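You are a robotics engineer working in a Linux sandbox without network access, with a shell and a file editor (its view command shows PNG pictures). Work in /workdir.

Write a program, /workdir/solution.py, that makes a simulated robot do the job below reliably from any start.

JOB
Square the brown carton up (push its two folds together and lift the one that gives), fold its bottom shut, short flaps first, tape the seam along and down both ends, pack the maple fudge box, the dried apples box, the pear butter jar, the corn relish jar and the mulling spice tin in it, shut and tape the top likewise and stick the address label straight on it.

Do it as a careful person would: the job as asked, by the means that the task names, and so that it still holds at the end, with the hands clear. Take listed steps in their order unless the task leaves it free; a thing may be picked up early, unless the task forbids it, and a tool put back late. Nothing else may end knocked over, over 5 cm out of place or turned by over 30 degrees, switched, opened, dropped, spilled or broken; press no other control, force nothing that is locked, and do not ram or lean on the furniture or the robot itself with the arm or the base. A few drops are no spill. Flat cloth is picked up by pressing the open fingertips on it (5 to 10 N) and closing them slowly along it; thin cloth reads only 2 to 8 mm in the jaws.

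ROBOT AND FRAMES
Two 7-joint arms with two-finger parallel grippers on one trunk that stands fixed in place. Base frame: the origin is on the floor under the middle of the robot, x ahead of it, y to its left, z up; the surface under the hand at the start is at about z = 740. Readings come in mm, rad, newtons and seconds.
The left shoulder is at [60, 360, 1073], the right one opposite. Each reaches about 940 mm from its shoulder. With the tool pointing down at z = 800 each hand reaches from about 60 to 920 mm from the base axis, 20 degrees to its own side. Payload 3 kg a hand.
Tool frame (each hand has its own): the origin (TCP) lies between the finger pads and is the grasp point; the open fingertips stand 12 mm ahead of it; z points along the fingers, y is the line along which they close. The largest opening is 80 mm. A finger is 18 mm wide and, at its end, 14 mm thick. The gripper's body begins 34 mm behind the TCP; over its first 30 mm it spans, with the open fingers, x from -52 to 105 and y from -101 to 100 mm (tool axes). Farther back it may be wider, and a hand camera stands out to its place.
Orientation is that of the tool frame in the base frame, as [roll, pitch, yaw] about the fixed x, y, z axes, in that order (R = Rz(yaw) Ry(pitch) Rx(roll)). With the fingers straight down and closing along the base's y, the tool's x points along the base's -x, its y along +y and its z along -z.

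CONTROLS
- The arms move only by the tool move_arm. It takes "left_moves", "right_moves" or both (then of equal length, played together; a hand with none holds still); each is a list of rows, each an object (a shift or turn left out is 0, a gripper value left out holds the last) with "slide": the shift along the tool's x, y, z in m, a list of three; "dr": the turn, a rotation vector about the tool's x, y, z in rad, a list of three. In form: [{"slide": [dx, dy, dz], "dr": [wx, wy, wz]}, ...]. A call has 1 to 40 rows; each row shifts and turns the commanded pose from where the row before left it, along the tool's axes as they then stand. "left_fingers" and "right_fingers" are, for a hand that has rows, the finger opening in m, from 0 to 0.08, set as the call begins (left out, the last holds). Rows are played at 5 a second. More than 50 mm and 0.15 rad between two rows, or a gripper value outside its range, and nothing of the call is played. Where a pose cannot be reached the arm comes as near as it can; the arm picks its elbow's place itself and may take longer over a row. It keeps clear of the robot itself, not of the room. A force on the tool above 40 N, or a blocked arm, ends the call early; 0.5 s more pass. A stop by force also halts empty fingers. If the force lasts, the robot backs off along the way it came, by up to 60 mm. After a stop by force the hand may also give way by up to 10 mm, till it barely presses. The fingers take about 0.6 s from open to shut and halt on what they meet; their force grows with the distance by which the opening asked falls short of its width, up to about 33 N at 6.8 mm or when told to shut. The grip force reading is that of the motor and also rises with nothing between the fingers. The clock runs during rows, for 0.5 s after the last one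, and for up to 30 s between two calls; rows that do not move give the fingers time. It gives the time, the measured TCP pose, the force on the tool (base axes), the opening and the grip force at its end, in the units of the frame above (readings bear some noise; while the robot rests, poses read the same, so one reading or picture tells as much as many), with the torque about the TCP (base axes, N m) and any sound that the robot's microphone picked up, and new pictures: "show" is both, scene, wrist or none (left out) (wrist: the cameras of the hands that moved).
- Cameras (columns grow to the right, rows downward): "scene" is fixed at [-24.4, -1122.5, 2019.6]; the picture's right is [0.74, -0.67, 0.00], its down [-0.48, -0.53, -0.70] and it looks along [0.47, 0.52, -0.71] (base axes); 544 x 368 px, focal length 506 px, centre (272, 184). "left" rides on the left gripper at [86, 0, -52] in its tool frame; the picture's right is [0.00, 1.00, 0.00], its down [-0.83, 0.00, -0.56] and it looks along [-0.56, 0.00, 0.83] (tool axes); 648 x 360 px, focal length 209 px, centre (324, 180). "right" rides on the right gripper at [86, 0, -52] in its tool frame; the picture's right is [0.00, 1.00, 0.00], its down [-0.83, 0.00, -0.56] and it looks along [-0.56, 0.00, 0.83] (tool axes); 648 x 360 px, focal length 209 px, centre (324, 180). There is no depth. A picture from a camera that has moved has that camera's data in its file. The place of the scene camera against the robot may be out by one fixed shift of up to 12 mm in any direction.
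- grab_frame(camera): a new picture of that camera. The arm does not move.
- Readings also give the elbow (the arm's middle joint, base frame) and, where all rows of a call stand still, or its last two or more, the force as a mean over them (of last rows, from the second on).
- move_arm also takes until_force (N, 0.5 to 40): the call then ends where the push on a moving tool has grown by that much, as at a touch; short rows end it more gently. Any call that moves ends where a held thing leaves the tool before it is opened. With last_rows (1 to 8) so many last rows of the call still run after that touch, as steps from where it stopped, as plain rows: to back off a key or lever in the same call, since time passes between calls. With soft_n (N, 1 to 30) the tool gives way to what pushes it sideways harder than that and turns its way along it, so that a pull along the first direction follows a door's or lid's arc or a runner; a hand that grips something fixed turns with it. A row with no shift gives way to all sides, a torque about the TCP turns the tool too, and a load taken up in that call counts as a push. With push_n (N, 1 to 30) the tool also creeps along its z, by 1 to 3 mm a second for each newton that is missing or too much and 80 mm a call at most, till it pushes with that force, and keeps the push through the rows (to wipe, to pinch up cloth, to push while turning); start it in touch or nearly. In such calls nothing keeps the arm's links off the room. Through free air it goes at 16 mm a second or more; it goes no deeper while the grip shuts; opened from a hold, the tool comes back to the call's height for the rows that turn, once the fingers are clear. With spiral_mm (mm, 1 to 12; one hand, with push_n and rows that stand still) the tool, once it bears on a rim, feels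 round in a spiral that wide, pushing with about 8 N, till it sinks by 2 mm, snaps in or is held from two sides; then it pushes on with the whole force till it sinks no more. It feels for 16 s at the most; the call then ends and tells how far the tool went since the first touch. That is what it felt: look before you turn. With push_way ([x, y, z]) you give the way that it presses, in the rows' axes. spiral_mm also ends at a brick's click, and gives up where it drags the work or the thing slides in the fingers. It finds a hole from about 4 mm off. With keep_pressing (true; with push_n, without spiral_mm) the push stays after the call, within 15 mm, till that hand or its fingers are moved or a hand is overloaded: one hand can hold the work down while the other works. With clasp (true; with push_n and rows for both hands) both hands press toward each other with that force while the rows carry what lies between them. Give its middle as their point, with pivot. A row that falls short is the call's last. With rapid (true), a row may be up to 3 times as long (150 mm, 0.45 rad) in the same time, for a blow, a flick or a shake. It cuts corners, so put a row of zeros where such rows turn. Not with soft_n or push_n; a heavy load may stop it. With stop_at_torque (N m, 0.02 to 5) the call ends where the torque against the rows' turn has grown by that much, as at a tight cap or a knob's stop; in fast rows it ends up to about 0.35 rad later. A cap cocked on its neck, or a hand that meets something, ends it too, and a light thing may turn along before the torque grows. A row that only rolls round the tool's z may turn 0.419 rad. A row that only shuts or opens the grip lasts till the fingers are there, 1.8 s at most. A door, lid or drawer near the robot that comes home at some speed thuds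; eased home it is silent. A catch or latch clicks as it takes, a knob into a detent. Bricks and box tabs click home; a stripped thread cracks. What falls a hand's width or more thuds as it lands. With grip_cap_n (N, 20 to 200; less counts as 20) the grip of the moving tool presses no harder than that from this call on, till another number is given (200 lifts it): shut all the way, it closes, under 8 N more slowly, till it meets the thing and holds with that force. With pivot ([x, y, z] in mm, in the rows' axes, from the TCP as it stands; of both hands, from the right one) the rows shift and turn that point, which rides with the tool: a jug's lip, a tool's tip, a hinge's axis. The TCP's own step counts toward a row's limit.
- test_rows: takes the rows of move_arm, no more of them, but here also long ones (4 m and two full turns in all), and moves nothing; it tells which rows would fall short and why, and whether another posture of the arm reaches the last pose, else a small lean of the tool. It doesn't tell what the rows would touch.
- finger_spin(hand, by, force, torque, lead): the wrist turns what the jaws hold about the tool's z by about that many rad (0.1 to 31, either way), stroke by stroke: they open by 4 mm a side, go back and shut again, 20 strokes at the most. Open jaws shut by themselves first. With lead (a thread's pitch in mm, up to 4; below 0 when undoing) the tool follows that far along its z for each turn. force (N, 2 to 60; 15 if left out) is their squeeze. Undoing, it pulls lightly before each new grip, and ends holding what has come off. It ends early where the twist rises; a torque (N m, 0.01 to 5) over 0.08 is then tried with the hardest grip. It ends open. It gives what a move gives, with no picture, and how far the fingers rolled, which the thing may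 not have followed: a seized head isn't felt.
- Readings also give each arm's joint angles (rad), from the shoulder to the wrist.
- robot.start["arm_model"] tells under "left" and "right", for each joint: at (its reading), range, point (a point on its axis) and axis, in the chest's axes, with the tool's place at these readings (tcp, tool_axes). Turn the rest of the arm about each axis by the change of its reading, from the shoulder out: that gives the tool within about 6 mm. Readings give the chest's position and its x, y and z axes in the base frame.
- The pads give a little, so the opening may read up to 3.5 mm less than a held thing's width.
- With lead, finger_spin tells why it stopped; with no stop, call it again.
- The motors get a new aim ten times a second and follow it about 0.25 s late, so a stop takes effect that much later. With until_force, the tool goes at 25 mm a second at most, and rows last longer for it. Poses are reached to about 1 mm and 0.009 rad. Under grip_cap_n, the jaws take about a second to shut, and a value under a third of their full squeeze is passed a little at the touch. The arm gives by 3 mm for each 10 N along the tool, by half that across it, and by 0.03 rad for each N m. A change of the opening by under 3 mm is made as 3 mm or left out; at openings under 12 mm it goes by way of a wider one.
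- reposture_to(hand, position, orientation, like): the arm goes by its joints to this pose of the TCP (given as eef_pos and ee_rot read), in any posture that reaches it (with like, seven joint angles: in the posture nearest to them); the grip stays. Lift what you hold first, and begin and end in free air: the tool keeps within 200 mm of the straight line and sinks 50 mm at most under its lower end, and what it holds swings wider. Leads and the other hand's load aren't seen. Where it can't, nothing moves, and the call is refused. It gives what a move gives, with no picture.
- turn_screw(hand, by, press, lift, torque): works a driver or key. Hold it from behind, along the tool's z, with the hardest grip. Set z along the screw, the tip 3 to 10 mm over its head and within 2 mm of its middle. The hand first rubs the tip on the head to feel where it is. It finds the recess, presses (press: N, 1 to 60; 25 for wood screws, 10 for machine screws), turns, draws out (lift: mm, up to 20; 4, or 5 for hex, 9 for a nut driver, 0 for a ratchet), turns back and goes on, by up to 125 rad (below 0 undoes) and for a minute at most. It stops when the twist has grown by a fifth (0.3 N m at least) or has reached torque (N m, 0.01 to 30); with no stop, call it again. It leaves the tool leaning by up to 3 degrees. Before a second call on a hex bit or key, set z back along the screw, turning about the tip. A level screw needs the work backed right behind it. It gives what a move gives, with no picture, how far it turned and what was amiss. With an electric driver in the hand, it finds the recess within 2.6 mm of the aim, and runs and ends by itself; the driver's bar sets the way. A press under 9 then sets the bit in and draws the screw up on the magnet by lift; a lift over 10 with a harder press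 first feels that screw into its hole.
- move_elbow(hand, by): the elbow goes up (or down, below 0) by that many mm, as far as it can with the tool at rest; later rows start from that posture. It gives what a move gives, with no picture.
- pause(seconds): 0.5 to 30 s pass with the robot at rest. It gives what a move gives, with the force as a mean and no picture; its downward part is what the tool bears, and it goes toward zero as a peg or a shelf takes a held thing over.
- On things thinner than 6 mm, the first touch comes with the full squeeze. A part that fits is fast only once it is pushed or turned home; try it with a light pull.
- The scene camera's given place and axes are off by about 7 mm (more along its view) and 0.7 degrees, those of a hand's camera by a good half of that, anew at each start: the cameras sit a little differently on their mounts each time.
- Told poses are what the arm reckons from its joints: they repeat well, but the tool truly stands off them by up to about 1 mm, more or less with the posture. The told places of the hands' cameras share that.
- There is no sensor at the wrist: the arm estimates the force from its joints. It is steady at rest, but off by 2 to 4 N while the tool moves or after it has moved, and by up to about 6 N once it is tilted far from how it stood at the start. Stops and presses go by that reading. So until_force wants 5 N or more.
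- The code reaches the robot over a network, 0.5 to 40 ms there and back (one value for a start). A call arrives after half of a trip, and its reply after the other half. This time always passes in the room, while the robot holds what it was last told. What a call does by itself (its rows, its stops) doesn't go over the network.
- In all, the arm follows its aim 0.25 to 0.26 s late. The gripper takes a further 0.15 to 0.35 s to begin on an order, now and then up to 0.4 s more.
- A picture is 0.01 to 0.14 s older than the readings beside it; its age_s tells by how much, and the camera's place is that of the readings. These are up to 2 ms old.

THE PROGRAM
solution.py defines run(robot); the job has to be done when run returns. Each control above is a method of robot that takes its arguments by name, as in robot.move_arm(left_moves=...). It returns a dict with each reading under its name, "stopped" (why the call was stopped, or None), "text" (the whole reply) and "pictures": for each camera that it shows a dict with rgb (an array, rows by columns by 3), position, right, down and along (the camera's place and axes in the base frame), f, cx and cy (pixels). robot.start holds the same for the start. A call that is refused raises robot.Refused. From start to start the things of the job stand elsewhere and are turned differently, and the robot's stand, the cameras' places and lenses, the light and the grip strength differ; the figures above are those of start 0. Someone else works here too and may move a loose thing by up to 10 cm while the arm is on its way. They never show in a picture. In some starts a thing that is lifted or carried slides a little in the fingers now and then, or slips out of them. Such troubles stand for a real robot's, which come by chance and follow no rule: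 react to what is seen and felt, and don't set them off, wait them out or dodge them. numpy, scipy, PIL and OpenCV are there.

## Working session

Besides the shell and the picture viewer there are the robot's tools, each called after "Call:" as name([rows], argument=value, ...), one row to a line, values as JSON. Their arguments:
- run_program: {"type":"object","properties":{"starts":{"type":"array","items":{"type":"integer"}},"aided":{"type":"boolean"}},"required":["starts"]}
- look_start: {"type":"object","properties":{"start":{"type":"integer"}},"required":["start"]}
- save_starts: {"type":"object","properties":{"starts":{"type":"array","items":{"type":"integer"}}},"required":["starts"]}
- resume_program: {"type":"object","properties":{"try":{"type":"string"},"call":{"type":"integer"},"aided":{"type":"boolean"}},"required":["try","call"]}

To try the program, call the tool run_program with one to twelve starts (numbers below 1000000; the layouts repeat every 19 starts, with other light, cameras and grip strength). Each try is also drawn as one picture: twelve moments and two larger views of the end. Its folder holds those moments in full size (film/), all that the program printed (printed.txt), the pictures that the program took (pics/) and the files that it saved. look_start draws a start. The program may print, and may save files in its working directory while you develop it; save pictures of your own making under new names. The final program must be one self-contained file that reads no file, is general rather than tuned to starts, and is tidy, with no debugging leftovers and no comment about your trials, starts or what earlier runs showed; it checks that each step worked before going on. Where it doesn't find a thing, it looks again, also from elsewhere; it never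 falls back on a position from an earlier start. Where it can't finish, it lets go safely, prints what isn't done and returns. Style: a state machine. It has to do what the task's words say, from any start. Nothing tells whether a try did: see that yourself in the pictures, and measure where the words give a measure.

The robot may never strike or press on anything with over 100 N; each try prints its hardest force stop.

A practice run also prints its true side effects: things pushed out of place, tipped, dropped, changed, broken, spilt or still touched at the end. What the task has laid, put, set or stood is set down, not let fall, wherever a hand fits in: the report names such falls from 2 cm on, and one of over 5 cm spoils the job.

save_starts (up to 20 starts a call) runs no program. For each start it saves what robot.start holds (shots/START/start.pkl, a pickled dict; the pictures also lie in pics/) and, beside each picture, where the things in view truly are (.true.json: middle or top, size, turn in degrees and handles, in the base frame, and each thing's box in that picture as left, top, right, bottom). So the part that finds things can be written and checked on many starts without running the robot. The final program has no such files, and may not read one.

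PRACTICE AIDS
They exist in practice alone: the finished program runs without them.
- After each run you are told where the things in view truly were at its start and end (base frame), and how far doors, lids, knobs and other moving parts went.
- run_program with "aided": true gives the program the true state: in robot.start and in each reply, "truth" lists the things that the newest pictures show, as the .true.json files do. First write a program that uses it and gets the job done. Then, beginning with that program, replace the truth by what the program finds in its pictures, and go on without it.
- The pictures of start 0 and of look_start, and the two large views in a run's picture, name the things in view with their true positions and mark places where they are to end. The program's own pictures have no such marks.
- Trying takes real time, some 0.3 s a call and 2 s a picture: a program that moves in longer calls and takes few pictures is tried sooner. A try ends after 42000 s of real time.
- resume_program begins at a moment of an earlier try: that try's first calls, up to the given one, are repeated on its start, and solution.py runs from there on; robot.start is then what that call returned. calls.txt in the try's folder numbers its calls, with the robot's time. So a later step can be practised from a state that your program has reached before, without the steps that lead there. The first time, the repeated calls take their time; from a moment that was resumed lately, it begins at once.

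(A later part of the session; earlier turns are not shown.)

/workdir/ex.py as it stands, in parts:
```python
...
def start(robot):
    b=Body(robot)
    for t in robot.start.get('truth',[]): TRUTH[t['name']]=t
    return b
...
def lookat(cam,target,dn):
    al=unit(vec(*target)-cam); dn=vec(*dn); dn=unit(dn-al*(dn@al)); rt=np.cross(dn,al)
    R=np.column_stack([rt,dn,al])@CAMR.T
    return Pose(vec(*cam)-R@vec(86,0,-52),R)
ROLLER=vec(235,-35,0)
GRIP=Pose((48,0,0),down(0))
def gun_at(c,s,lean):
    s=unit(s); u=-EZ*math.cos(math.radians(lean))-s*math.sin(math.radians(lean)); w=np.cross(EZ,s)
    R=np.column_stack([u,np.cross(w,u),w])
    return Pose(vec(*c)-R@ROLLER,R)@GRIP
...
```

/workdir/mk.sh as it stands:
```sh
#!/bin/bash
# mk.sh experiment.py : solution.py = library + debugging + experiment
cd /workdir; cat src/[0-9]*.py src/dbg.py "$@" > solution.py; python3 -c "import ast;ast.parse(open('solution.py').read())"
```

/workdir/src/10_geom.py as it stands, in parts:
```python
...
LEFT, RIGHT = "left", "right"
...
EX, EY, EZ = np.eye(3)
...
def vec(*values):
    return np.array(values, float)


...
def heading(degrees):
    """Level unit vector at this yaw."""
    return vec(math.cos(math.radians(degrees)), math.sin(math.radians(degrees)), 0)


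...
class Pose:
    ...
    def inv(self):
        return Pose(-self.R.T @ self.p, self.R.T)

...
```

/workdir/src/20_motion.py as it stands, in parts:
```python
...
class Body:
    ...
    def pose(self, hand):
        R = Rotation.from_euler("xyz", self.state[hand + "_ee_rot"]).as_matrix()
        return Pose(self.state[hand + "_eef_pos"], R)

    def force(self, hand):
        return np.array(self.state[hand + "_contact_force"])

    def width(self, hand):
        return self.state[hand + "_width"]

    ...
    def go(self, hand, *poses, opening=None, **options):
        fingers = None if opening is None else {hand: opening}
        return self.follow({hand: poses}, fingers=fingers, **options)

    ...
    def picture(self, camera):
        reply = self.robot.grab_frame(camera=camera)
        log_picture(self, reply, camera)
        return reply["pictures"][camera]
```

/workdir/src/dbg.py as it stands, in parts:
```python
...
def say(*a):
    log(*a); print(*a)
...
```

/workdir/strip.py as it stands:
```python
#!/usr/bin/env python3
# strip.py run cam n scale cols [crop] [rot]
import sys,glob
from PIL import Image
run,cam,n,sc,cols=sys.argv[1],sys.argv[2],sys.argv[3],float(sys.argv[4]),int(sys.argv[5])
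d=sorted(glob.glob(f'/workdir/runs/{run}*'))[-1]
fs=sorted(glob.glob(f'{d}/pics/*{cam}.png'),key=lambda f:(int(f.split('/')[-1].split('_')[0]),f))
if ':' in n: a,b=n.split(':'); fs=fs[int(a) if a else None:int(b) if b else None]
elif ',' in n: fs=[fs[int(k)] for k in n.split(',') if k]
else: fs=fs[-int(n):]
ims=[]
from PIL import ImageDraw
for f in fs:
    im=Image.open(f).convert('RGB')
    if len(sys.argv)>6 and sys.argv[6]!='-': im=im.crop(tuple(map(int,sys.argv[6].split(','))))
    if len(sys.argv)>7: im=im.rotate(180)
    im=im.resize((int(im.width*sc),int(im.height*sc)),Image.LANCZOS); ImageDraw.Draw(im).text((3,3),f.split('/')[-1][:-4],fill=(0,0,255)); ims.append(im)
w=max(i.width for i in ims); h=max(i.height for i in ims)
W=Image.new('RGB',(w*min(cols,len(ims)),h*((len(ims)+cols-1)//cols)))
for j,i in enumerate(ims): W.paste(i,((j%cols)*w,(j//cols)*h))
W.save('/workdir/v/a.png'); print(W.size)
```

View /workdir/v/a.png

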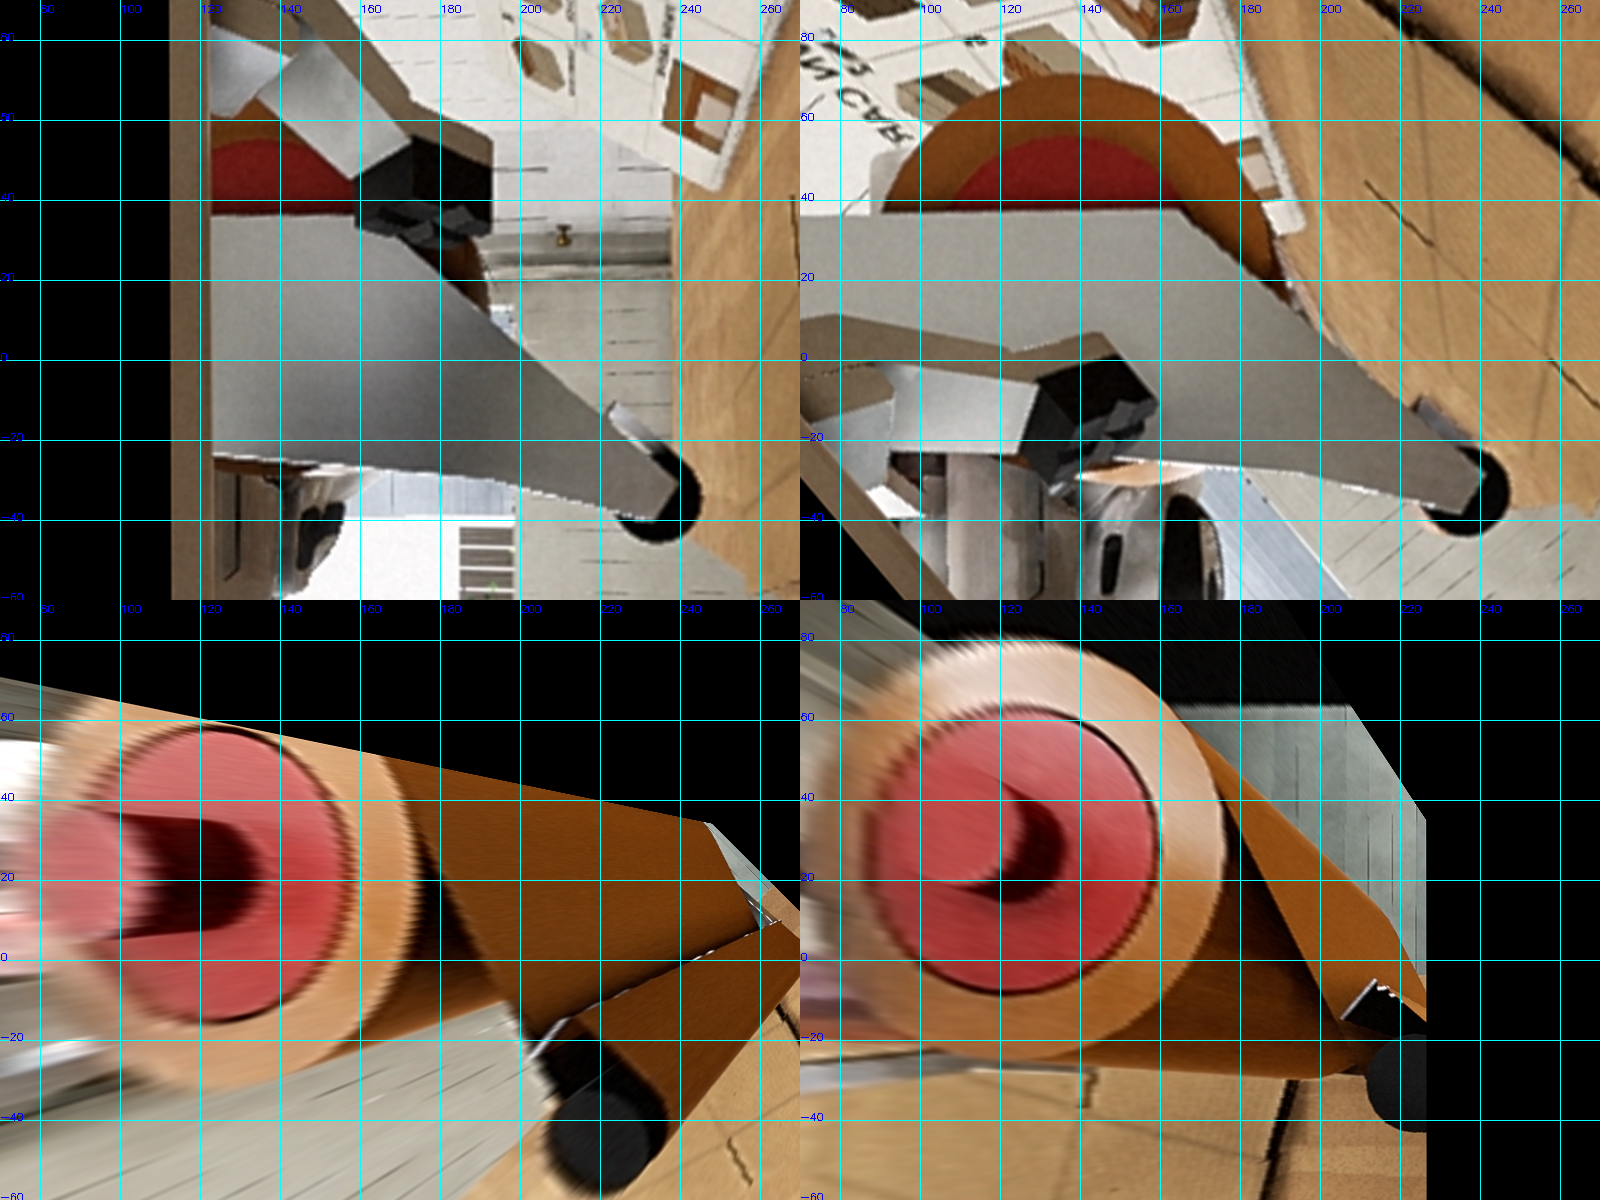

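```bash
cd /workdir; sed -i 's/ROLLER=vec(235,-35,0)/ROLLER=vec(235,-33,0)/' ex.py; cat > e1.py <<'EOF'
def run(robot):
    b=start(robot); s=heading(150); c=vec(720,-190,0)
    def st(tag,pic=True):
        G=b.pose(RIGHT)@GRIP.inv()
        say(tag,G@ROLLER,b.force(RIGHT),b.width(RIGHT))
        if pic: b.picture(LEFT); say('   ',b.seen['brown carton']['centre'],[t for n,t in b.seen.items() if 'tape' in n and 'gun' not in n])
    at=lambda d,z,l: gun_at(c+s*d+EZ*z,s,l)
    b.go(RIGHT,at(0,790,20),step=20,swing=4)
    b.go(LEFT,lookat((730,10,860),(700,-170,760),(0,0,1)))
    for l in (45,-20,-38):
        b.go(RIGHT,at(0,770,l),step=10,swing=4); st('above',0)
        b.go(RIGHT,at(0,754,l),step=4); robot.pause(seconds=1.5); st('press %d'%l,0)
        b.go(RIGHT,at(45,754,l),step=5); st('drag',0)
        b.go(RIGHT,at(60,780,l),step=5); st('lift')
EOF
./mk.sh ex.py e1.py
```

```text
(no output)
```

Call:
resume_program(try="008_start9", call=33, aided=true)

```text
start 9: the program ran to its end; ended at 116 s after 20 calls; force stops 0; side effects: parcel gun is still touched; picture: runs/012_start9/film.png
truly, at the start (base frame, mm): brown carton middle [727.0, -182.0, 742.0], turned -106.0 degrees; maple fudge box middle [707.0, 4.0, 758.0], turned 53.0 degrees; brown carton inside top [680.0, -169.0, 818.0], turned -106.0 degrees; dried apples box middle [704.0, 121.0, 762.0], turned 91.0 degrees; pear butter jar middle [726.0, 271.0, 763.0], turned 123.0 degrees; corn relish jar middle [620.0, 98.0, 763.0], turned -109.0 degrees; mulling spice tin middle [610.0, 195.0, 760.0], turned 166.0 degrees; address label middle [881.0, 99.0, 815.0], turned -112.0 degrees; brown carton back bottom flap middle [596.0, -301.0, 751.0], turned to 0.0 degrees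 (shut 90.0, open 0.0); brown carton back wall middle [687.0, -327.0, 751.0], turned to 178.0 degrees (shut 90.0, open 0.0); brown carton front bottom flap middle [637.0, -157.0, 742.0], turned to 0.0 degrees (shut 90.0, open 0.0); brown carton back top flap middle [777.0, -352.0, 751.0], turned to 0.0 degrees (shut 90.0, open 0.0); brown carton left bottom flap middle [649.0, -129.0, 748.0], turned to 0.0 degrees (shut 90.0, open 0.0); brown carton left wall middle [735.0, -153.0, 748.0], turned to 2.0 degrees (shut 90.0, open 0.0); label feeder middle [905.0, 89.0, 777.0], turned -112.0 degrees; brown carton front top flap middle [818.0, -208.0, 742.0], turned to 0.0 degrees (shut 90.0, open 0.0)
truly, at the end (base frame, mm): brown carton middle [727.0, -182.0, 742.0], turned -106.0 degrees; maple fudge box middle [690.0, 370.0, 758.0], turned 0.0 degrees; brown carton inside top [680.0, -169.0, 818.0], turned -106.0 degrees; dried apples box middle [790.0, 370.0, 762.0], turned 180.0 degrees; pear butter jar middle [726.0, 271.0, 763.0], turned 123.0 degrees; corn relish jar middle [601.0, 371.0, 763.0], turned -89.0 degrees; mulling spice tin middle [610.0, 195.0, 760.0], turned 166.0 degrees; red tape gun middle [778.0, -226.0, 860.0], turned 153.0 degrees; brown carton left wall middle [735.0, -153.0, 748.0], turned to 2.0 degrees (shut 90.0, open 0.0); brown carton left bottom flap middle [649.0, -129.0, 748.0], turned to 0.3 degrees (shut 90.0, open 0.0); brown carton front bottom flap middle [637.0, -157.0, 742.0], turned to 0.0 degrees (shut 90.0, open 0.0); brown carton front top flap middle [818.0, -208.0, 742.0], turned to 0.0 degrees (shut 90.0, open 0.0); brown carton left top flap middle [822.0, -178.0, 748.0], turned to 0.3 degrees (shut 90.0, open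 0.0); brown carton back top flap middle [777.0, -352.0, 751.0], turned to 0.5 degrees (shut 90.0, open 0.0); brown carton back wall middle [687.0, -327.0, 751.0], turned to 178.0 degrees (shut 90.0, open 0.0); brown carton back bottom flap middle [596.0, -301.0, 751.0], turned to 0.0 degrees (shut 90.0, open 0.0)
truly, parts that move: brown carton back bottom flap turns from 90 (shut) to 0 (open) degrees: 0 at the start, 0 to 0 on the way, 0 at the end; brown carton back wall turns from 90 (shut) to 0 (open) degrees: 178 at the start, 178 to 178 on the way, 178 at the end; brown carton front bottom flap turns from 90 (shut) to 0 (open) degrees: 0 at the start, 0 to 0.1 on the way, 0 at the end; brown carton back top flap turns from 90 (shut) to 0 (open) degrees: 0 at the start, 0 to 0.5 on the way, 0.5 at the end; brown carton left bottom flap turns from 90 (shut) to 0 (open) degrees: 0 at the start, 0 to 0.3 on the way, 0.3 at the end; brown carton left wall turns from 90 (shut) to 0 (open) degrees: 2 at the start, 2 to 2 on the way, 2 at the end; brown carton front top flap turns from 90 (shut) to 0 (open) degrees: 0 at the start, 0 to 0 on the way, 0 at the end; brown carton left top flap turns from 90 (shut) to 0 (open) degrees: 0 at the start, 0 to 0.4 on the way, 0.3 at the end
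above [ 719.4 -189.5  768.7] [-0.6 -0.5 -4.4] 21.9
press 45 [ 726.5 -191.6  763.2] [-1.6  1.2  8.6] 21.9
drag [ 688.1 -171.1  761.5] [ 0.7 -1.1  3.8] 22.1
lift [ 669.1 -160.9  779.5] [-1.1 -0.7 -5.8] 21.9
    [727.0, -182.0, 742.0] []
above [ 722.4 -191.   768.7] [-3.3 -0.6 -4.3] 21.9
press -20 [ 717.8 -187.6  760.6] [-0.4 -0.5  6.4] 22.3
drag [ 679.3 -165.7  759.7] [1.  1.7 3.3] 22.3
lift [ 668.4 -160.7  779.9] [ 0.   0.2 -7.6] 21.9
    [727.0, -182.0, 742.0] []
above [ 720.7 -190.7  769.2] [-2.4  0.3 -4.4] 21.9
press -38 [ 718.3 -188.2  762.5] [-0.4  0.4  8.4] 21.9
drag [ 680.3 -166.   761.4] [ 0.3 -0.2  7.4] 21.9
lift [ 669.1 -160.9  779.4] [-0.7  0.3 -6.3] 21.9
    [727.0, -182.0, 742.0] []
```

```bash
cd /workdir; ./strip.py 012 left 3 1.6 2 20,70,500,290 r
```

```text
(1536, 704)
```

View /workdir/v/a.png

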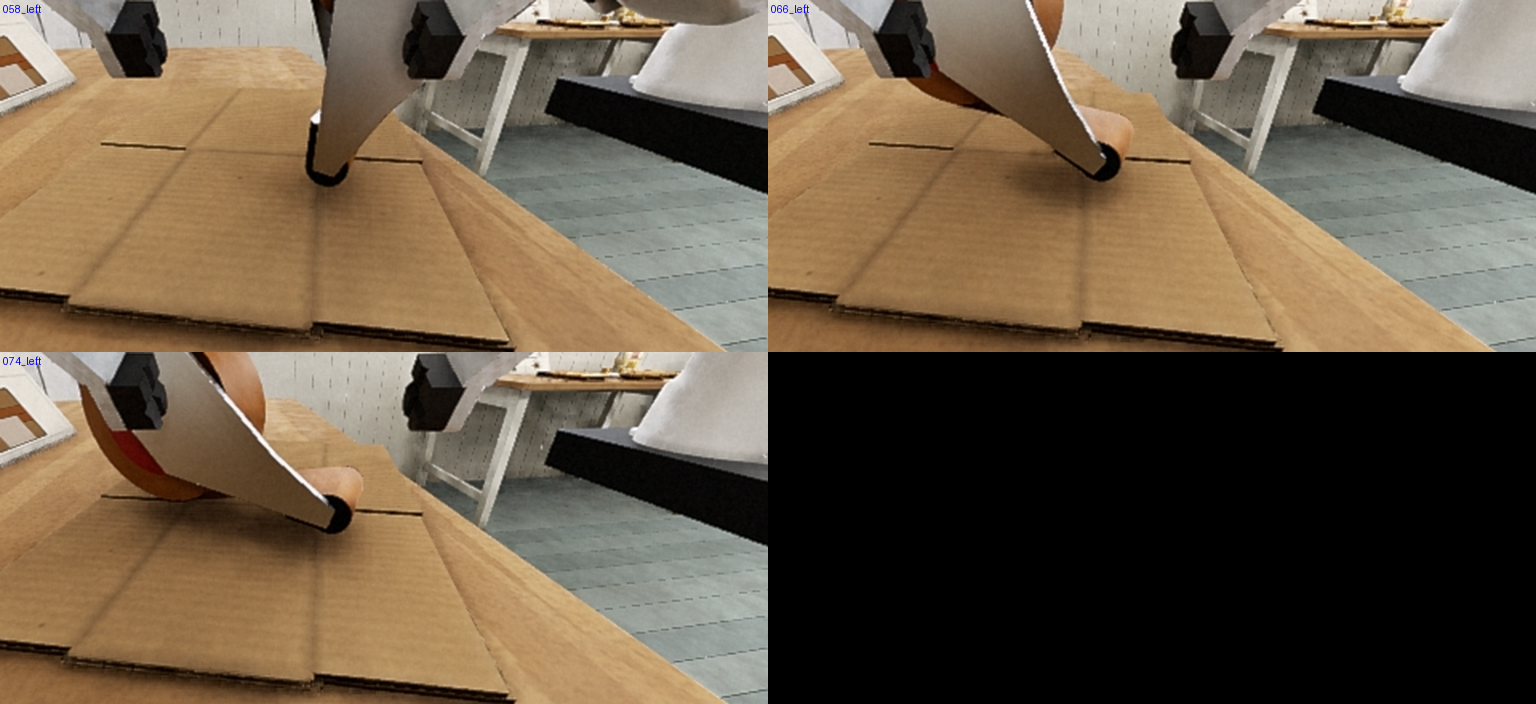

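```bash
cd /workdir; ls; cat src/10_geom.py; cat src/20_motion.py; cat src/dbg.py; cat ex.py; cat mk.sh
```

```text
base0.py
dev.py
e1.py
ex.py
mk.sh
off.py
pics
runs
shots
solution.py
src
start0
strip.py
v
vw.py
import math

import cv2
import numpy as np
from scipy import ndimage, optimize
from scipy.spatial.transform import Rotation

LEFT, RIGHT = "left", "right"
HANDS = (LEFT, RIGHT)
EX, EY, EZ = np.eye(3)


# ---------------------------------------------------------------- geometry

def vec(*values):
    return np.array(values, float)


def unit(v):
    v = np.asarray(v, float)
    return v / np.linalg.norm(v)


def turn(axis, degrees):
    """Rotation matrix about an axis."""
    return Rotation.from_rotvec(unit(axis) * math.radians(degrees)).as_matrix()


def heading(degrees):
    """Level unit vector at this yaw."""
    return vec(math.cos(math.radians(degrees)), math.sin(math.radians(degrees)), 0)


def yaw_of(v):
    return math.degrees(math.atan2(v[1], v[0]))


def wrap(degrees, period=360.0):
    return (degrees + period / 2) % period - period / 2


def axes(z, x=None, y=None):
    """Tool axes from the fingers' direction and a hint for x or y."""
    z = unit(z)
    if x is None:
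        x = np.cross(y, z)
    x = np.asarray(x, float)
    x = unit(x - z * (x @ z))
    return np.column_stack([x, np.cross(z, x), z])


def down(yaw=0.0):
    """Fingers straight down, the camera looking toward this yaw."""
    return axes(-EZ, -heading(yaw))


class Pose:
    """A rigid frame: origin p in mm and axes R."""

    def __init__(self, p=(0, 0, 0), R=np.eye(3)):
        self.p = np.array(p, float)
        self.R = np.array(R, float)

    def __matmul__(self, other):
        if isinstance(other, Pose):
            return Pose(self.p + self.R @ other.p, self.R @ other.R)
        return np.asarray(other, float) @ self.R.T + self.p

    def inv(self):
        return Pose(-self.R.T @ self.p, self.R.T)

    def at(self, *point):
        return self @ vec(*point)

    def moved(self, shift):
        return Pose(self.p + shift, self.R)

    def ahead(self, mm):
        return self.moved(self.R[:, 2] * mm)

    def raised(self, z):
        return Pose((self.p[0], self.p[1], z), self.R)

    def swung(self, centre, axis, degrees):
        R = turn(axis, degrees)
        return Pose(centre + R @ (self.p - centre), R @ self.R)

    def gap(self, other):
        """Distance in mm and angle in degrees to another pose."""
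        angle = Rotation.from_matrix(self.R.T @ other.R).magnitude()
        return float(np.linalg.norm(self.p - other.p)), math.degrees(angle)

    def toward(self, other, share):
        rotvec = Rotation.from_matrix(self.R.T @ other.R).as_rotvec()
        R = self.R @ Rotation.from_rotvec(rotvec * share).as_matrix()
        return Pose(self.p + (other.p - self.p) * share, R)

    @property
    def yaw(self):
        return yaw_of(self.R[:, 0])


def level(x, y, z, yaw):
    return Pose((x, y, z), turn(EZ, yaw))


class Chain:
    """Kinematics of one arm, from the model that the robot gives."""

    def __init__(self, model, chest):
        self.rest = np.array(model["at"])
        self.low, self.high = np.array(model["range"]).T
        self.points = chest @ np.array(model["point"])
        self.axes = np.array([unit(chest.R @ a) for a in model["axis"]])
        tool = Rotation.from_matrix(np.array(model["tool_axes"]).T).as_matrix()
        self.tool = chest @ Pose(model["tcp"], tool)

    def forward(self, q):
        """Tool pose, joint points and joint axes at these angles."""
        turns = Rotation.from_rotvec(self.axes * (q - self.rest)[:, None]).as_matrix()
        R, p = np.eye(3), np.zeros(3)
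        points, joint_axes = np.empty((7, 3)), np.empty((7, 3))
        for i in range(7):
            points[i], joint_axes[i] = R @ self.points[i] + p, R @ self.axes[i]
            R = R @ turns[i]
            p = points[i] - R @ self.points[i]
        return Pose(p, R) @ self.tool, points, joint_axes

    def solve(self, goal, q, margin=0.06, rounds=40):
        """Joint angles near q that reach the goal, or None."""
        q = np.array(q, float)
        low, high = self.low + margin, self.high - margin
        high[3], low[3] = self.high[3] - margin, 0.55
        for _ in range(rounds):
            tool, points, joint_axes = self.forward(q)
            twist = Rotation.from_matrix(goal.R @ tool.R.T).as_rotvec()
            error = np.r_[(goal.p - tool.p) / 300, twist]
            if np.abs(error).max() < 2e-3:
                return q
            J = np.vstack([np.cross(joint_axes, tool.p - points).T / 300, joint_axes.T])
            for _ in range(2):
                step = J.T @ np.linalg.solve(J @ J.T + 2e-3 * np.eye(6), error)
                J = J * ~(((q <= low) & (step < 0)) | ((q >= high) & (step > 0)))
            q = np.clip(q + step * min(1, 0.4 / max(np.abs(step).max(), 1e-9)), low, high)
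        return None


# ---------------------------------------------------------------- motion

class Trouble(Exception):
    """A step did not work and the job cannot go on as planned."""


class Body:
    """The robot's two arms, moved along poses given in the base frame."""

    def __init__(self, robot):
        self.robot = robot
        self.state = robot.start
        self.aim = {hand: self.pose(hand) for hand in HANDS}
        model = robot.start.get("arm_model") or ARM_MODEL
        chest = Pose(robot.start["chest position"])
        self.chain = {hand: Chain(model[hand], chest) for hand in HANDS}

    def pose(self, hand):
        R = Rotation.from_euler("xyz", self.state[hand + "_ee_rot"]).as_matrix()
        return Pose(self.state[hand + "_eef_pos"], R)

    def force(self, hand):
        return np.array(self.state[hand + "_contact_force"])

    def width(self, hand):
        return self.state[hand + "_width"]

    def joints(self, hand):
        return np.array(self.state[hand + "_joint angles"])

    def play(self, tracks, fingers=None, **options):
        """Plays one pose per row for each hand; tells whether all rows ran."""
        count = len(next(iter(tracks.values())))
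        for first in range(0, count, 40):
            call = dict(options)
            for hand, poses in tracks.items():
                rows, last = [], self.aim[hand]
                for pose in poses[first:first + 40]:
                    step = last.inv() @ pose
                    rows.append({"slide": (step.p / 1000).tolist(),
                                 "dr": Rotation.from_matrix(step.R).as_rotvec().tolist()})
                    last = pose
                call[hand + "_moves"] = rows
                self.aim[hand] = last
                if fingers and hand in fingers and first == 0:
                    call[hand + "_fingers"] = fingers[hand] / 1000
            self.state = self.robot.move_arm(**call)
            short = "short" in self.state["text"]
            log_call(self, tracks)
            if self.state["stopped"] or short:
                for hand in tracks:
                    self.aim[hand] = self.pose(hand)
                return False
        return True

    def follow(self, paths, step=30.0, swing=6.0, **options):
        """Moves hands through equally many waypoints, at most step mm a row."""
        tracks = {hand: [] for hand in paths}
        last = {hand: self.aim[hand] for hand in paths}
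        for waypoints in zip(*paths.values()):
            gaps = [last[hand].gap(pose) for hand, pose in zip(paths, waypoints)]
            rows = max(1, *(math.ceil(max(mm / step, deg / swing) - 1e-6) for mm, deg in gaps))
            for hand, pose in zip(paths, waypoints):
                tracks[hand] += [last[hand].toward(pose, (i + 1) / rows) for i in range(rows)]
                last[hand] = pose
        return self.play(tracks, **options)

    def go(self, hand, *poses, opening=None, **options):
        fingers = None if opening is None else {hand: opening}
        return self.follow({hand: poses}, fingers=fingers, **options)

    def grip(self, hand, opening, rows=3, **options):
        self.play({hand: [self.aim[hand]] * rows}, {hand: opening}, **options)
        return self.width(hand)

    def picture(self, camera):
        reply = self.robot.grab_frame(camera=camera)
        log_picture(self, reply, camera)
        return reply["pictures"][camera]


# ---------------------------------------------------------------- debugging
ARM_MODEL = {'left': {'at': [0.31067, 0.21049, 0.08116, 1.94622, -0.02042, 0.98646, 0.40038], 'range': [[-2.86234, 2.86234], [-1.72788, 1.72788], [-2.86234, 2.86234], [0.10472, 3.03687], [-2.86234, 2.86234], [-0.57596, 3.12414], [-3.64774, 2.07694]], 'point': [[60.0, 360.0, 0.0], [60.0, 360.0, 0.0], [122.9, 339.8, 309.0], [197.4, 308.9, 291.8], [534.7, 167.6, 148.5], [534.7, 167.6, 148.5], [615.6, 133.3, 41.5]], 'axis': [[0.0, 0.0, -1.0], [0.3056, 0.9521, 0.0], [-0.199, 0.0639, -0.9779], [0.3801, 0.9248, -0.0169], [-0.7675, 0.3255, 0.5523], [0.3905, 0.9206, 0.0001], [0.0007, -0.0004, 1.0]], 'slides': [False, False, False, False, False, False, False], 'tcp': [615.6, 133.4, -58.5], 'tool_axes': [[-1.0, 0.0008, 0.0007], [0.0008, 1.0, 0.0004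], [-0.0007, 0.0004, -1.0]]}, 'right': {'at': [-0.13107, -0.07645, 0.02286, 2.289, 0.00262, 0.92904, -0.10856], 'range': [[-2.86234, 2.86234], [-1.72788, 1.72788], [-2.86234, 2.86234], [0.10472, 3.03687], [-2.86234, 2.86234], [-0.57596, 3.12414], [-3.64774, 2.07694]], 'point': [[60.0, -360.0, 0.0], [60.0, -360.0, 0.0], [36.1, -356.8, 315.1], [117.8, -365.7, 321.4], [472.7, -404.6, 157.6], [472.7, -404.6, 157.6], [560.2, -414.2, 50.6]], 'axis': [[0.0, 0.0, 1.0], [0.1308, 0.9914, 0.0], [-0.0757, 0.01, 0.9971], [0.1081, 0.9941, -0.0017], [0.7963, -0.0876, -0.5985], [0.1096, 0.994, 0.0003], [0.0002, 0.0003, -1.0]], 'slides': [False, False, False, False, False, False, False], 'tcp': [560.2, -414.2, -49.4], 'tool_axes': [[-1.0, 0.0012, -0.0002], [0.0012, 1.0, 0.0003], [0.0002, 0.0003, -1.0]]}}
np.set_printoptions(precision=1, suppress=True, linewidth=200)
TRUTH = {}
NCALL = [0]
def log(*a):
    with open("log.txt", "a") as f: print(*a, file=f)
def say(*a):
    log(*a); print(*a)
def log_call(b, tracks):
    s = b.state; NCALL[0] += 1
    out = "  #%d t=%.0f" % (NCALL[0], s["time_s"])
    for h in tracks:
        e = b.pose(h).p - b.aim[h].p
        out += " %s%s e%s/%.1f F%s w%.1f" % (h[0].upper(), np.round(b.pose(h).p).astype(int), e, b.pose(h).gap(b.aim[h])[1], b.force(h), b.width(h))
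    known = ("time_s", "left_", "right_", "chest", "left joints", "right joints")
    extra = [l for l in s["text"].split("\n") if not l.startswith(known)]
    extra = " | ".join(l for l in extra if not l.startswith("stops so far"))[:230]
    log(out, extra)
    if extra and "as much as was asked" not in extra: print(out, extra)
    for t in s.get("truth", []): TRUTH[t["name"]] = t
def log_picture(b, reply, camera):
    NCALL[0] += 1
    log("  #%d picture %s" % (NCALL[0], camera))
    for t in reply.get("truth", []): TRUTH[t["name"]] = t
    b.seen = {t["name"]: t for t in reply.get("truth", [])}
def short(n):
    w = n.split()[2:]
    return ("k" if w[0] == "back" else w[0][0]) + w[1][0]
def tell(b, tag, *cams):
    seen = {}
    for cam in cams or ("scene",):
        b.picture(cam); seen.update(b.seen)
    c = seen.get("brown carton", {})
    say("#%d" % NCALL[0], tag, [int(v) for v in c.get("centre", [])], c.get("yaw"), c.get("tilt"), " ".join(sorted("%s=%d" % (short(n), t["now"]) for n, t in seen.items() if "now" in t)))

def tp(name):
    t=TRUTH[name]; return level(*t['centre'],t['yaw'])
def tilted(yaw,tilt):
    """camera looks toward yaw, fingers tilted toward yaw by tilt"""
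    return turn(np.cross(heading(yaw),EZ),tilt)@down(yaw)
def shift_item(b,h,name,to,yaw=None):
    it=tp(name); y=wrap(it.yaw,180) if 'box' in name else -20
    g=Pose(it.p+vec(0,0,5),down(y))
    b.go(h,g.raised(900),g,opening=80); b.grip(h,0,grip_cap_n=20)
    t=Pose((*to,g.p[2]+1),down(0))
    b.go(h,g.raised(880),t.raised(880),t); b.grip(h,80,grip_cap_n=200); b.go(h,t.raised(900))
def start(robot):
    b=Body(robot)
    for t in robot.start.get('truth',[]): TRUTH[t['name']]=t
    return b
CAMR=np.column_stack([[0,1,0],unit([-.827,0,-.563]),unit([-.563,0,.827])])
def lookat(cam,target,dn):
    al=unit(vec(*target)-cam); dn=vec(*dn); dn=unit(dn-al*(dn@al)); rt=np.cross(dn,al)
    R=np.column_stack([rt,dn,al])@CAMR.T
    return Pose(vec(*cam)-R@vec(86,0,-52),R)
ROLLER=vec(235,-33,0)
GRIP=Pose((48,0,0),down(0))
def gun_at(c,s,lean):
    s=unit(s); u=-EZ*math.cos(math.radians(lean))-s*math.sin(math.radians(lean)); w=np.cross(EZ,s)
    R=np.column_stack([u,np.cross(w,u),w])
    return Pose(vec(*c)-R@ROLLER,R)@GRIP
def gun_pose():
    t=TRUTH['red tape gun']; return level(*t['handles'][0],t['yaw'])
def show_gun(b,cam):
    b.picture(cam); t=b.seen.get('red tape gun')
    say('#%d gun'%NCALL[0],t and (t['centre'],t['yaw'],t['tilt'],t['handles']), t and (b.pose(RIGHT).inv()@vec(*t['centre']),b.pose(RIGHT).inv()@vec(*t['handles'][0])),b.width(RIGHT),[n for n in b.seen if 'tape' in n])
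#!/bin/bash
# mk.sh experiment.py : solution.py = library + debugging + experiment
cd /workdir; cat src/[0-9]*.py src/dbg.py "$@" > solution.py; python3 -c "import ast;ast.parse(open('solution.py').read())"
```

```bash
cd /workdir; cat e1.py; cat off.py; cat dev.py; cat strip.py; cat vw.py; ls runs; cat shots/9/pics/*scene.true.json | head -c 5000
```

```text
def run(robot):
    b=start(robot); s=heading(150); c=vec(720,-190,0)
    def st(tag,pic=True):
        G=b.pose(RIGHT)@GRIP.inv()
        say(tag,G@ROLLER,b.force(RIGHT),b.width(RIGHT))
        if pic: b.picture(LEFT); say('   ',b.seen['brown carton']['centre'],[t for n,t in b.seen.items() if 'tape' in n and 'gun' not in n])
    at=lambda d,z,l: gun_at(c+s*d+EZ*z,s,l)
    b.go(RIGHT,at(0,790,20),step=20,swing=4)
    b.go(LEFT,lookat((730,10,860),(700,-170,760),(0,0,1)))
    for l in (45,-20,-38):
        b.go(RIGHT,at(0,770,l),step=10,swing=4); st('above',0)
        b.go(RIGHT,at(0,754,l),step=4); robot.pause(seconds=1.5); st('press %d'%l,0)
        b.go(RIGHT,at(45,754,l),step=5); st('drag',0)
        b.go(RIGHT,at(60,780,l),step=5); st('lift')
import glob,pickle
for f in sorted(glob.glob('/workdir/src/[0-9]*.py'))+['/workdir/src/dbg.py']: exec(compile(open(f).read(),f,'exec'))
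S0=pickle.load(open('/workdir/shots/0/start.pkl','rb'))
CH={h:Chain(S0['arm_model'][h],Pose(S0['chest position'])) for h in HANDS}
Q0={h:np.array(S0[h+'_joint angles']) for h in HANDS}
def reach(h,pose,tries=4):
    rng=np.random.default_rng(0)
    for k in range(tries):
        q=CH[h].solve(pose,Q0[h]+(rng.normal(size=7)*0.7 if k else 0),rounds=60)
        if q is not None: return q
import numpy as np, json, pickle, cv2, glob, os
from PIL import Image
A=np.array
def loadpic(path):
    d=json.load(open(path[:-4]+'.json'))
    for k in ('position','right','down','along'): d[k]=A(d[k],float)
    d['rgb']=A(Image.open(path).convert('RGB')); return d
def proj(c,P):
    d=A(P,float)-c['position']; z=d@c['along']
    return np.stack([c['cx']+c['f']*(d@c['right'])/z, c['cy']+c['f']*(d@c['down'])/z],-1)
def ray(c,u,v): return c['along']+(u-c['cx'])/c['f']*c['right']+(v-c['cy'])/c['f']*c['down']
def onz(c,u,v,z):
    r=ray(c,u,v); return c['position']+r*(z-c['position'][2])/r[2]
def topdown(c,z,x0,x1,y0,y1,res):
    """picture with x up and y to the left"""
    xs=np.arange(x1,x0,-res); ys=np.arange(y1,y0,-res)
    X,Y=np.meshgrid(xs,ys,indexing='ij'); P=np.stack([X,Y,np.full_like(X,z,dtype=float)],-1)
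    uv=proj(c,P).astype(np.float32)-0.5
    ok=((P-c['position'])@c['along'])>1
    im=cv2.remap(c['rgb'],uv[...,0],uv[...,1],cv2.INTER_CUBIC); im[~ok]=0
    return im
def grid(im,x1,y1,res,step=100):
    im=im.copy()
    for x in range(-2000,2000,step):
        r=int((x1-x)/res)
        if 0<=r<im.shape[0]: cv2.line(im,(0,r),(im.shape[1],r),(0,255,255),1); cv2.putText(im,str(x),(2,r-2),0,0.4,(0,0,255),1)
        c=int((y1-x)/res)
        if 0<=c<im.shape[1]: cv2.line(im,(c,0),(c,im.shape[0]),(0,255,255),1); cv2.putText(im,str(x),(c+2,12),0,0.4,(0,0,255),1)
    return im
def truth0(i):
    d={}
    for c in ['scene','right','left']:
        for t in json.load(open(f'shots/{i}/pics/000_{c}.true.json'))['things']: d[t['name']]=t
    return d
#!/usr/bin/env python3
# strip.py run cam n scale cols [crop] [rot]
import sys,glob
from PIL import Image
run,cam,n,sc,cols=sys.argv[1],sys.argv[2],sys.argv[3],float(sys.argv[4]),int(sys.argv[5])
d=sorted(glob.glob(f'/workdir/runs/{run}*'))[-1]
fs=sorted(glob.glob(f'{d}/pics/*{cam}.png'),key=lambda f:(int(f.split('/')[-1].split('_')[0]),f))
if ':' in n: a,b=n.split(':'); fs=fs[int(a) if a else None:int(b) if b else None]
elif ',' in n: fs=[fs[int(k)] for k in n.split(',') if k]
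else: fs=fs[-int(n):]
ims=[]
from PIL import ImageDraw
for f in fs:
    im=Image.open(f).convert('RGB')
    if len(sys.argv)>6 and sys.argv[6]!='-': im=im.crop(tuple(map(int,sys.argv[6].split(','))))
    if len(sys.argv)>7: im=im.rotate(180)
    im=im.resize((int(im.width*sc),int(im.height*sc)),Image.LANCZOS); ImageDraw.Draw(im).text((3,3),f.split('/')[-1][:-4],fill=(0,0,255)); ims.append(im)
w=max(i.width for i in ims); h=max(i.height for i in ims)
W=Image.new('RGB',(w*min(cols,len(ims)),h*((len(ims)+cols-1)//cols)))
for j,i in enumerate(ims): W.paste(i,((j%cols)*w,(j//cols)*h))
W.save('/workdir/v/a.png'); print(W.size)
#!/usr/bin/env python3
import sys
from PIL import Image
# vw.py out scale cols file[:l,t,r,b] ...
out,sc,cols=sys.argv[1],float(sys.argv[2]),int(sys.argv[3]); ims=[]
for f in sys.argv[4:]:
    box=None
    if ':' in f: f,bx=f.split(':'); box=tuple(map(int,bx.split(',')))
    im=Image.open(f).convert('RGB')
    if box: im=im.crop(box)
    ims.append(im.resize((int(im.width*sc),int(im.height*sc)),Image.LANCZOS))
w=max(i.width for i in ims); h=max(i.height for i in ims)
W=Image.new('RGB',(w*min(cols,len(ims)),h*((len(ims)+cols-1)//cols)))
for j,i in enumerate(ims): W.paste(i,((j%cols)*w,(j//cols)*h))
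W.save(out)
002_start0
003_start0
004_start0
005_start17
006_start17
007_start9
008_start9
009_start9
010_start9
011_start9
012_start9
{"time_s": 0.0, "things": [{"name": "brown carton", "centre": [727.0, -182.0, 742.0], "size": [210.0, 111.0, 4.0], "yaw": -106.0, "tilt": 0, "foot_top_z": [740.0, 743.0]}, {"name": "maple fudge box", "centre": [707.0, 4.0, 758.0], "size": [85.0, 48.0, 36.0], "yaw": 53.0, "tilt": 0, "foot_top_z": [740.0, 776.0], "box": [206, 179, 221, 203]}, {"name": "brown carton inside", "top": [680.0, -169.0, 818.0], "size": [198.0, 138.0], "yaw": -106.0}, {"name": "dried apples box", "centre": [704.0, 121.0, 762.0], "size": [75.0, 50.0, 44.0], "yaw": 91.0, "tilt": 0, "foot_top_z": [740.0, 784.0], "box": [179, 164, 204, 188]}, {"name": "pear butter jar", "centre": [726.0, 271.0, 763.0], "size": [48.0, 48.0, 47.0], "yaw": 123.0, "tilt": 0, "foot_top_z": [740.0, 787.0]}, {"name": "corn relish jar", "centre": [620.0, 98.0, 763.0], "size": [48.0, 48.0, 47.0], "yaw": -109.0, "tilt": 0, "foot_top_z": [740.0, 787.0], "box": [170, 180, 185, 197]}, {"name": "mulling spice tin", "centre": [610.0, 195.0, 760.0], "size": [54.0, 54.0, 40.0], "yaw": 166.0, "tilt": 0, "foot_top_z": [740.0, 780.0], "box": [151, 171, 166, 187]}, {"name": "address label", "centre": [881.0, 99.0, 815.0], "size": [76.0, 114.0, 0.0], "yaw": -112.0, "tilt": 0, "foot_top_z": [814.0, 816.0]}, {"name": "brown carton back bottom flap", "centre": [596.0, -301.0, 751.0], "handles": [[558.0, -326.0, 751.0]], "moves": "turns", "axis": [-0.27, -0.96, 0.0], "pivot": [633.0, -311.0, 751.0], "now": 0.0, "shut_open": [90.0, 0.0], "box": [227, 229, 280, 280]}, {"name": "brown carton back wall", "centre": [687.0, -327.0, 751.0], "moves": "turns", "axis": [-0.96, 0.27, 0.0], "pivot": [658.0, -428.0, 749.0],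 "now": 178.0, "shut_open": [90.0, 0.0], "box": [247, 216, 312, 271]}, {"name": "brown carton front bottom flap", "centre": [637.0, -157.0, 742.0], "handles": [[618.0, -116.0, 742.0]], "moves": "turns", "axis": [0.27, 0.96, 0.0], "pivot": [674.0, -167.0, 742.0], "now": 0.0, "shut_open": [90.0, 0.0], "box": [207, 212, 246, 250]}, {"name": "brown carton back top flap", "centre": [777.0, -352.0, 751.0], "handles": [[806.0, -360.0, 751.0]], "moves": "turns", "axis": [0.27, 0.96, 0.0], "pivot": [740.0, -342.0, 751.0], "now": 0.0, "shut_open": [90.0, 0.0], "box": [277, 209, 331, 256]}, {"name": "brown carton left bottom flap", "centre": [649.0, -129.0, 748.0], "handles": [[614.0, -144.0, 749.0]], "moves": "turns", "axis": [-0.27, -0.96, 0.03], "pivot": [686.0, -139.0, 748.0], "now": 0.0, "shut_open": [90.0, 0.0], "box": [208, 205, 248, 236]}, {"name": "brown carton left wall", "centre": [735.0, -153.0, 748.0], "moves": "turns", "axis": [-0.96, 0.27, 0.0], "pivot": [715.0, -225.0, 749.0], "now": 2.0, "shut_open": [90.0, 0.0], "box": [229, 195, 275, 228]}, {"name": "label feeder", "centre": [905.0, 89.0, 777.0], "size": [120.0, 118.0, 75.0], "yaw": -112.0, "tilt": 0, "foot_top_z": [740.0, 815.0]}, {"name": "brown carton front top flap", "centre": [818.0, -208.0, 742.0], "handles": [[846.0, -216.0, 742.0]], "moves": "turns", "axis": [-0.27, -0.96, 0.0], "pivot": [781.0, -197.0, 742.0], "now": 0.0, "shut_open": [90.0, 0.0]}]}
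```

```bash
cd /workdir; ls start0/pics runs/012_start9 runs/007_start9; cat runs/007_start9/calls.txt | head -40; python3 vw.py v/a.png 2.2 1 start0/pics/000_scene.png
```

```text
runs/007_start9:
calls.txt
film
film.png
log.txt
pics
printed.txt
solution.py

runs/012_start9:
calls.txt
film
film.png
log.txt
pics
printed.txt
solution.py

start0/pics:
000_left.json
000_left.png
000_right.json
000_right.png
000_scene.json
000_scene.png
1 2.8 s move_arm
2 5.1 s move_arm
3 9.2 s move_arm
4 10.8 s move_arm
5 12.3 s move_arm
6 16.5 s move_arm
7 19.0 s move_arm
8 23.7 s move_arm
9 25.3 s move_arm
10 26.8 s move_arm
11 31.4 s move_arm
12 33.9 s move_arm
13 39.0 s move_arm
14 40.6 s move_arm
15 42.1 s move_arm
16 47.5 s move_arm
17 47.5 s grab_frame
18 51.5 s move_arm
19 51.5 s grab_frame
20 53.7 s move_arm
21 53.7 s grab_frame
22 56.6 s move_arm
23 56.7 s grab_frame
24 59.6 s move_arm
25 59.7 s grab_frame
26 62.6 s move_arm
27 62.7 s grab_frame
28 64.4 s move_arm
29 64.5 s grab_frame
30 69.8 s move_arm
31 69.8 s grab_frame
32 72.4 s move_arm
33 72.4 s grab_frame
34 83.0 s pause
35 83.0 s grab_frame
```

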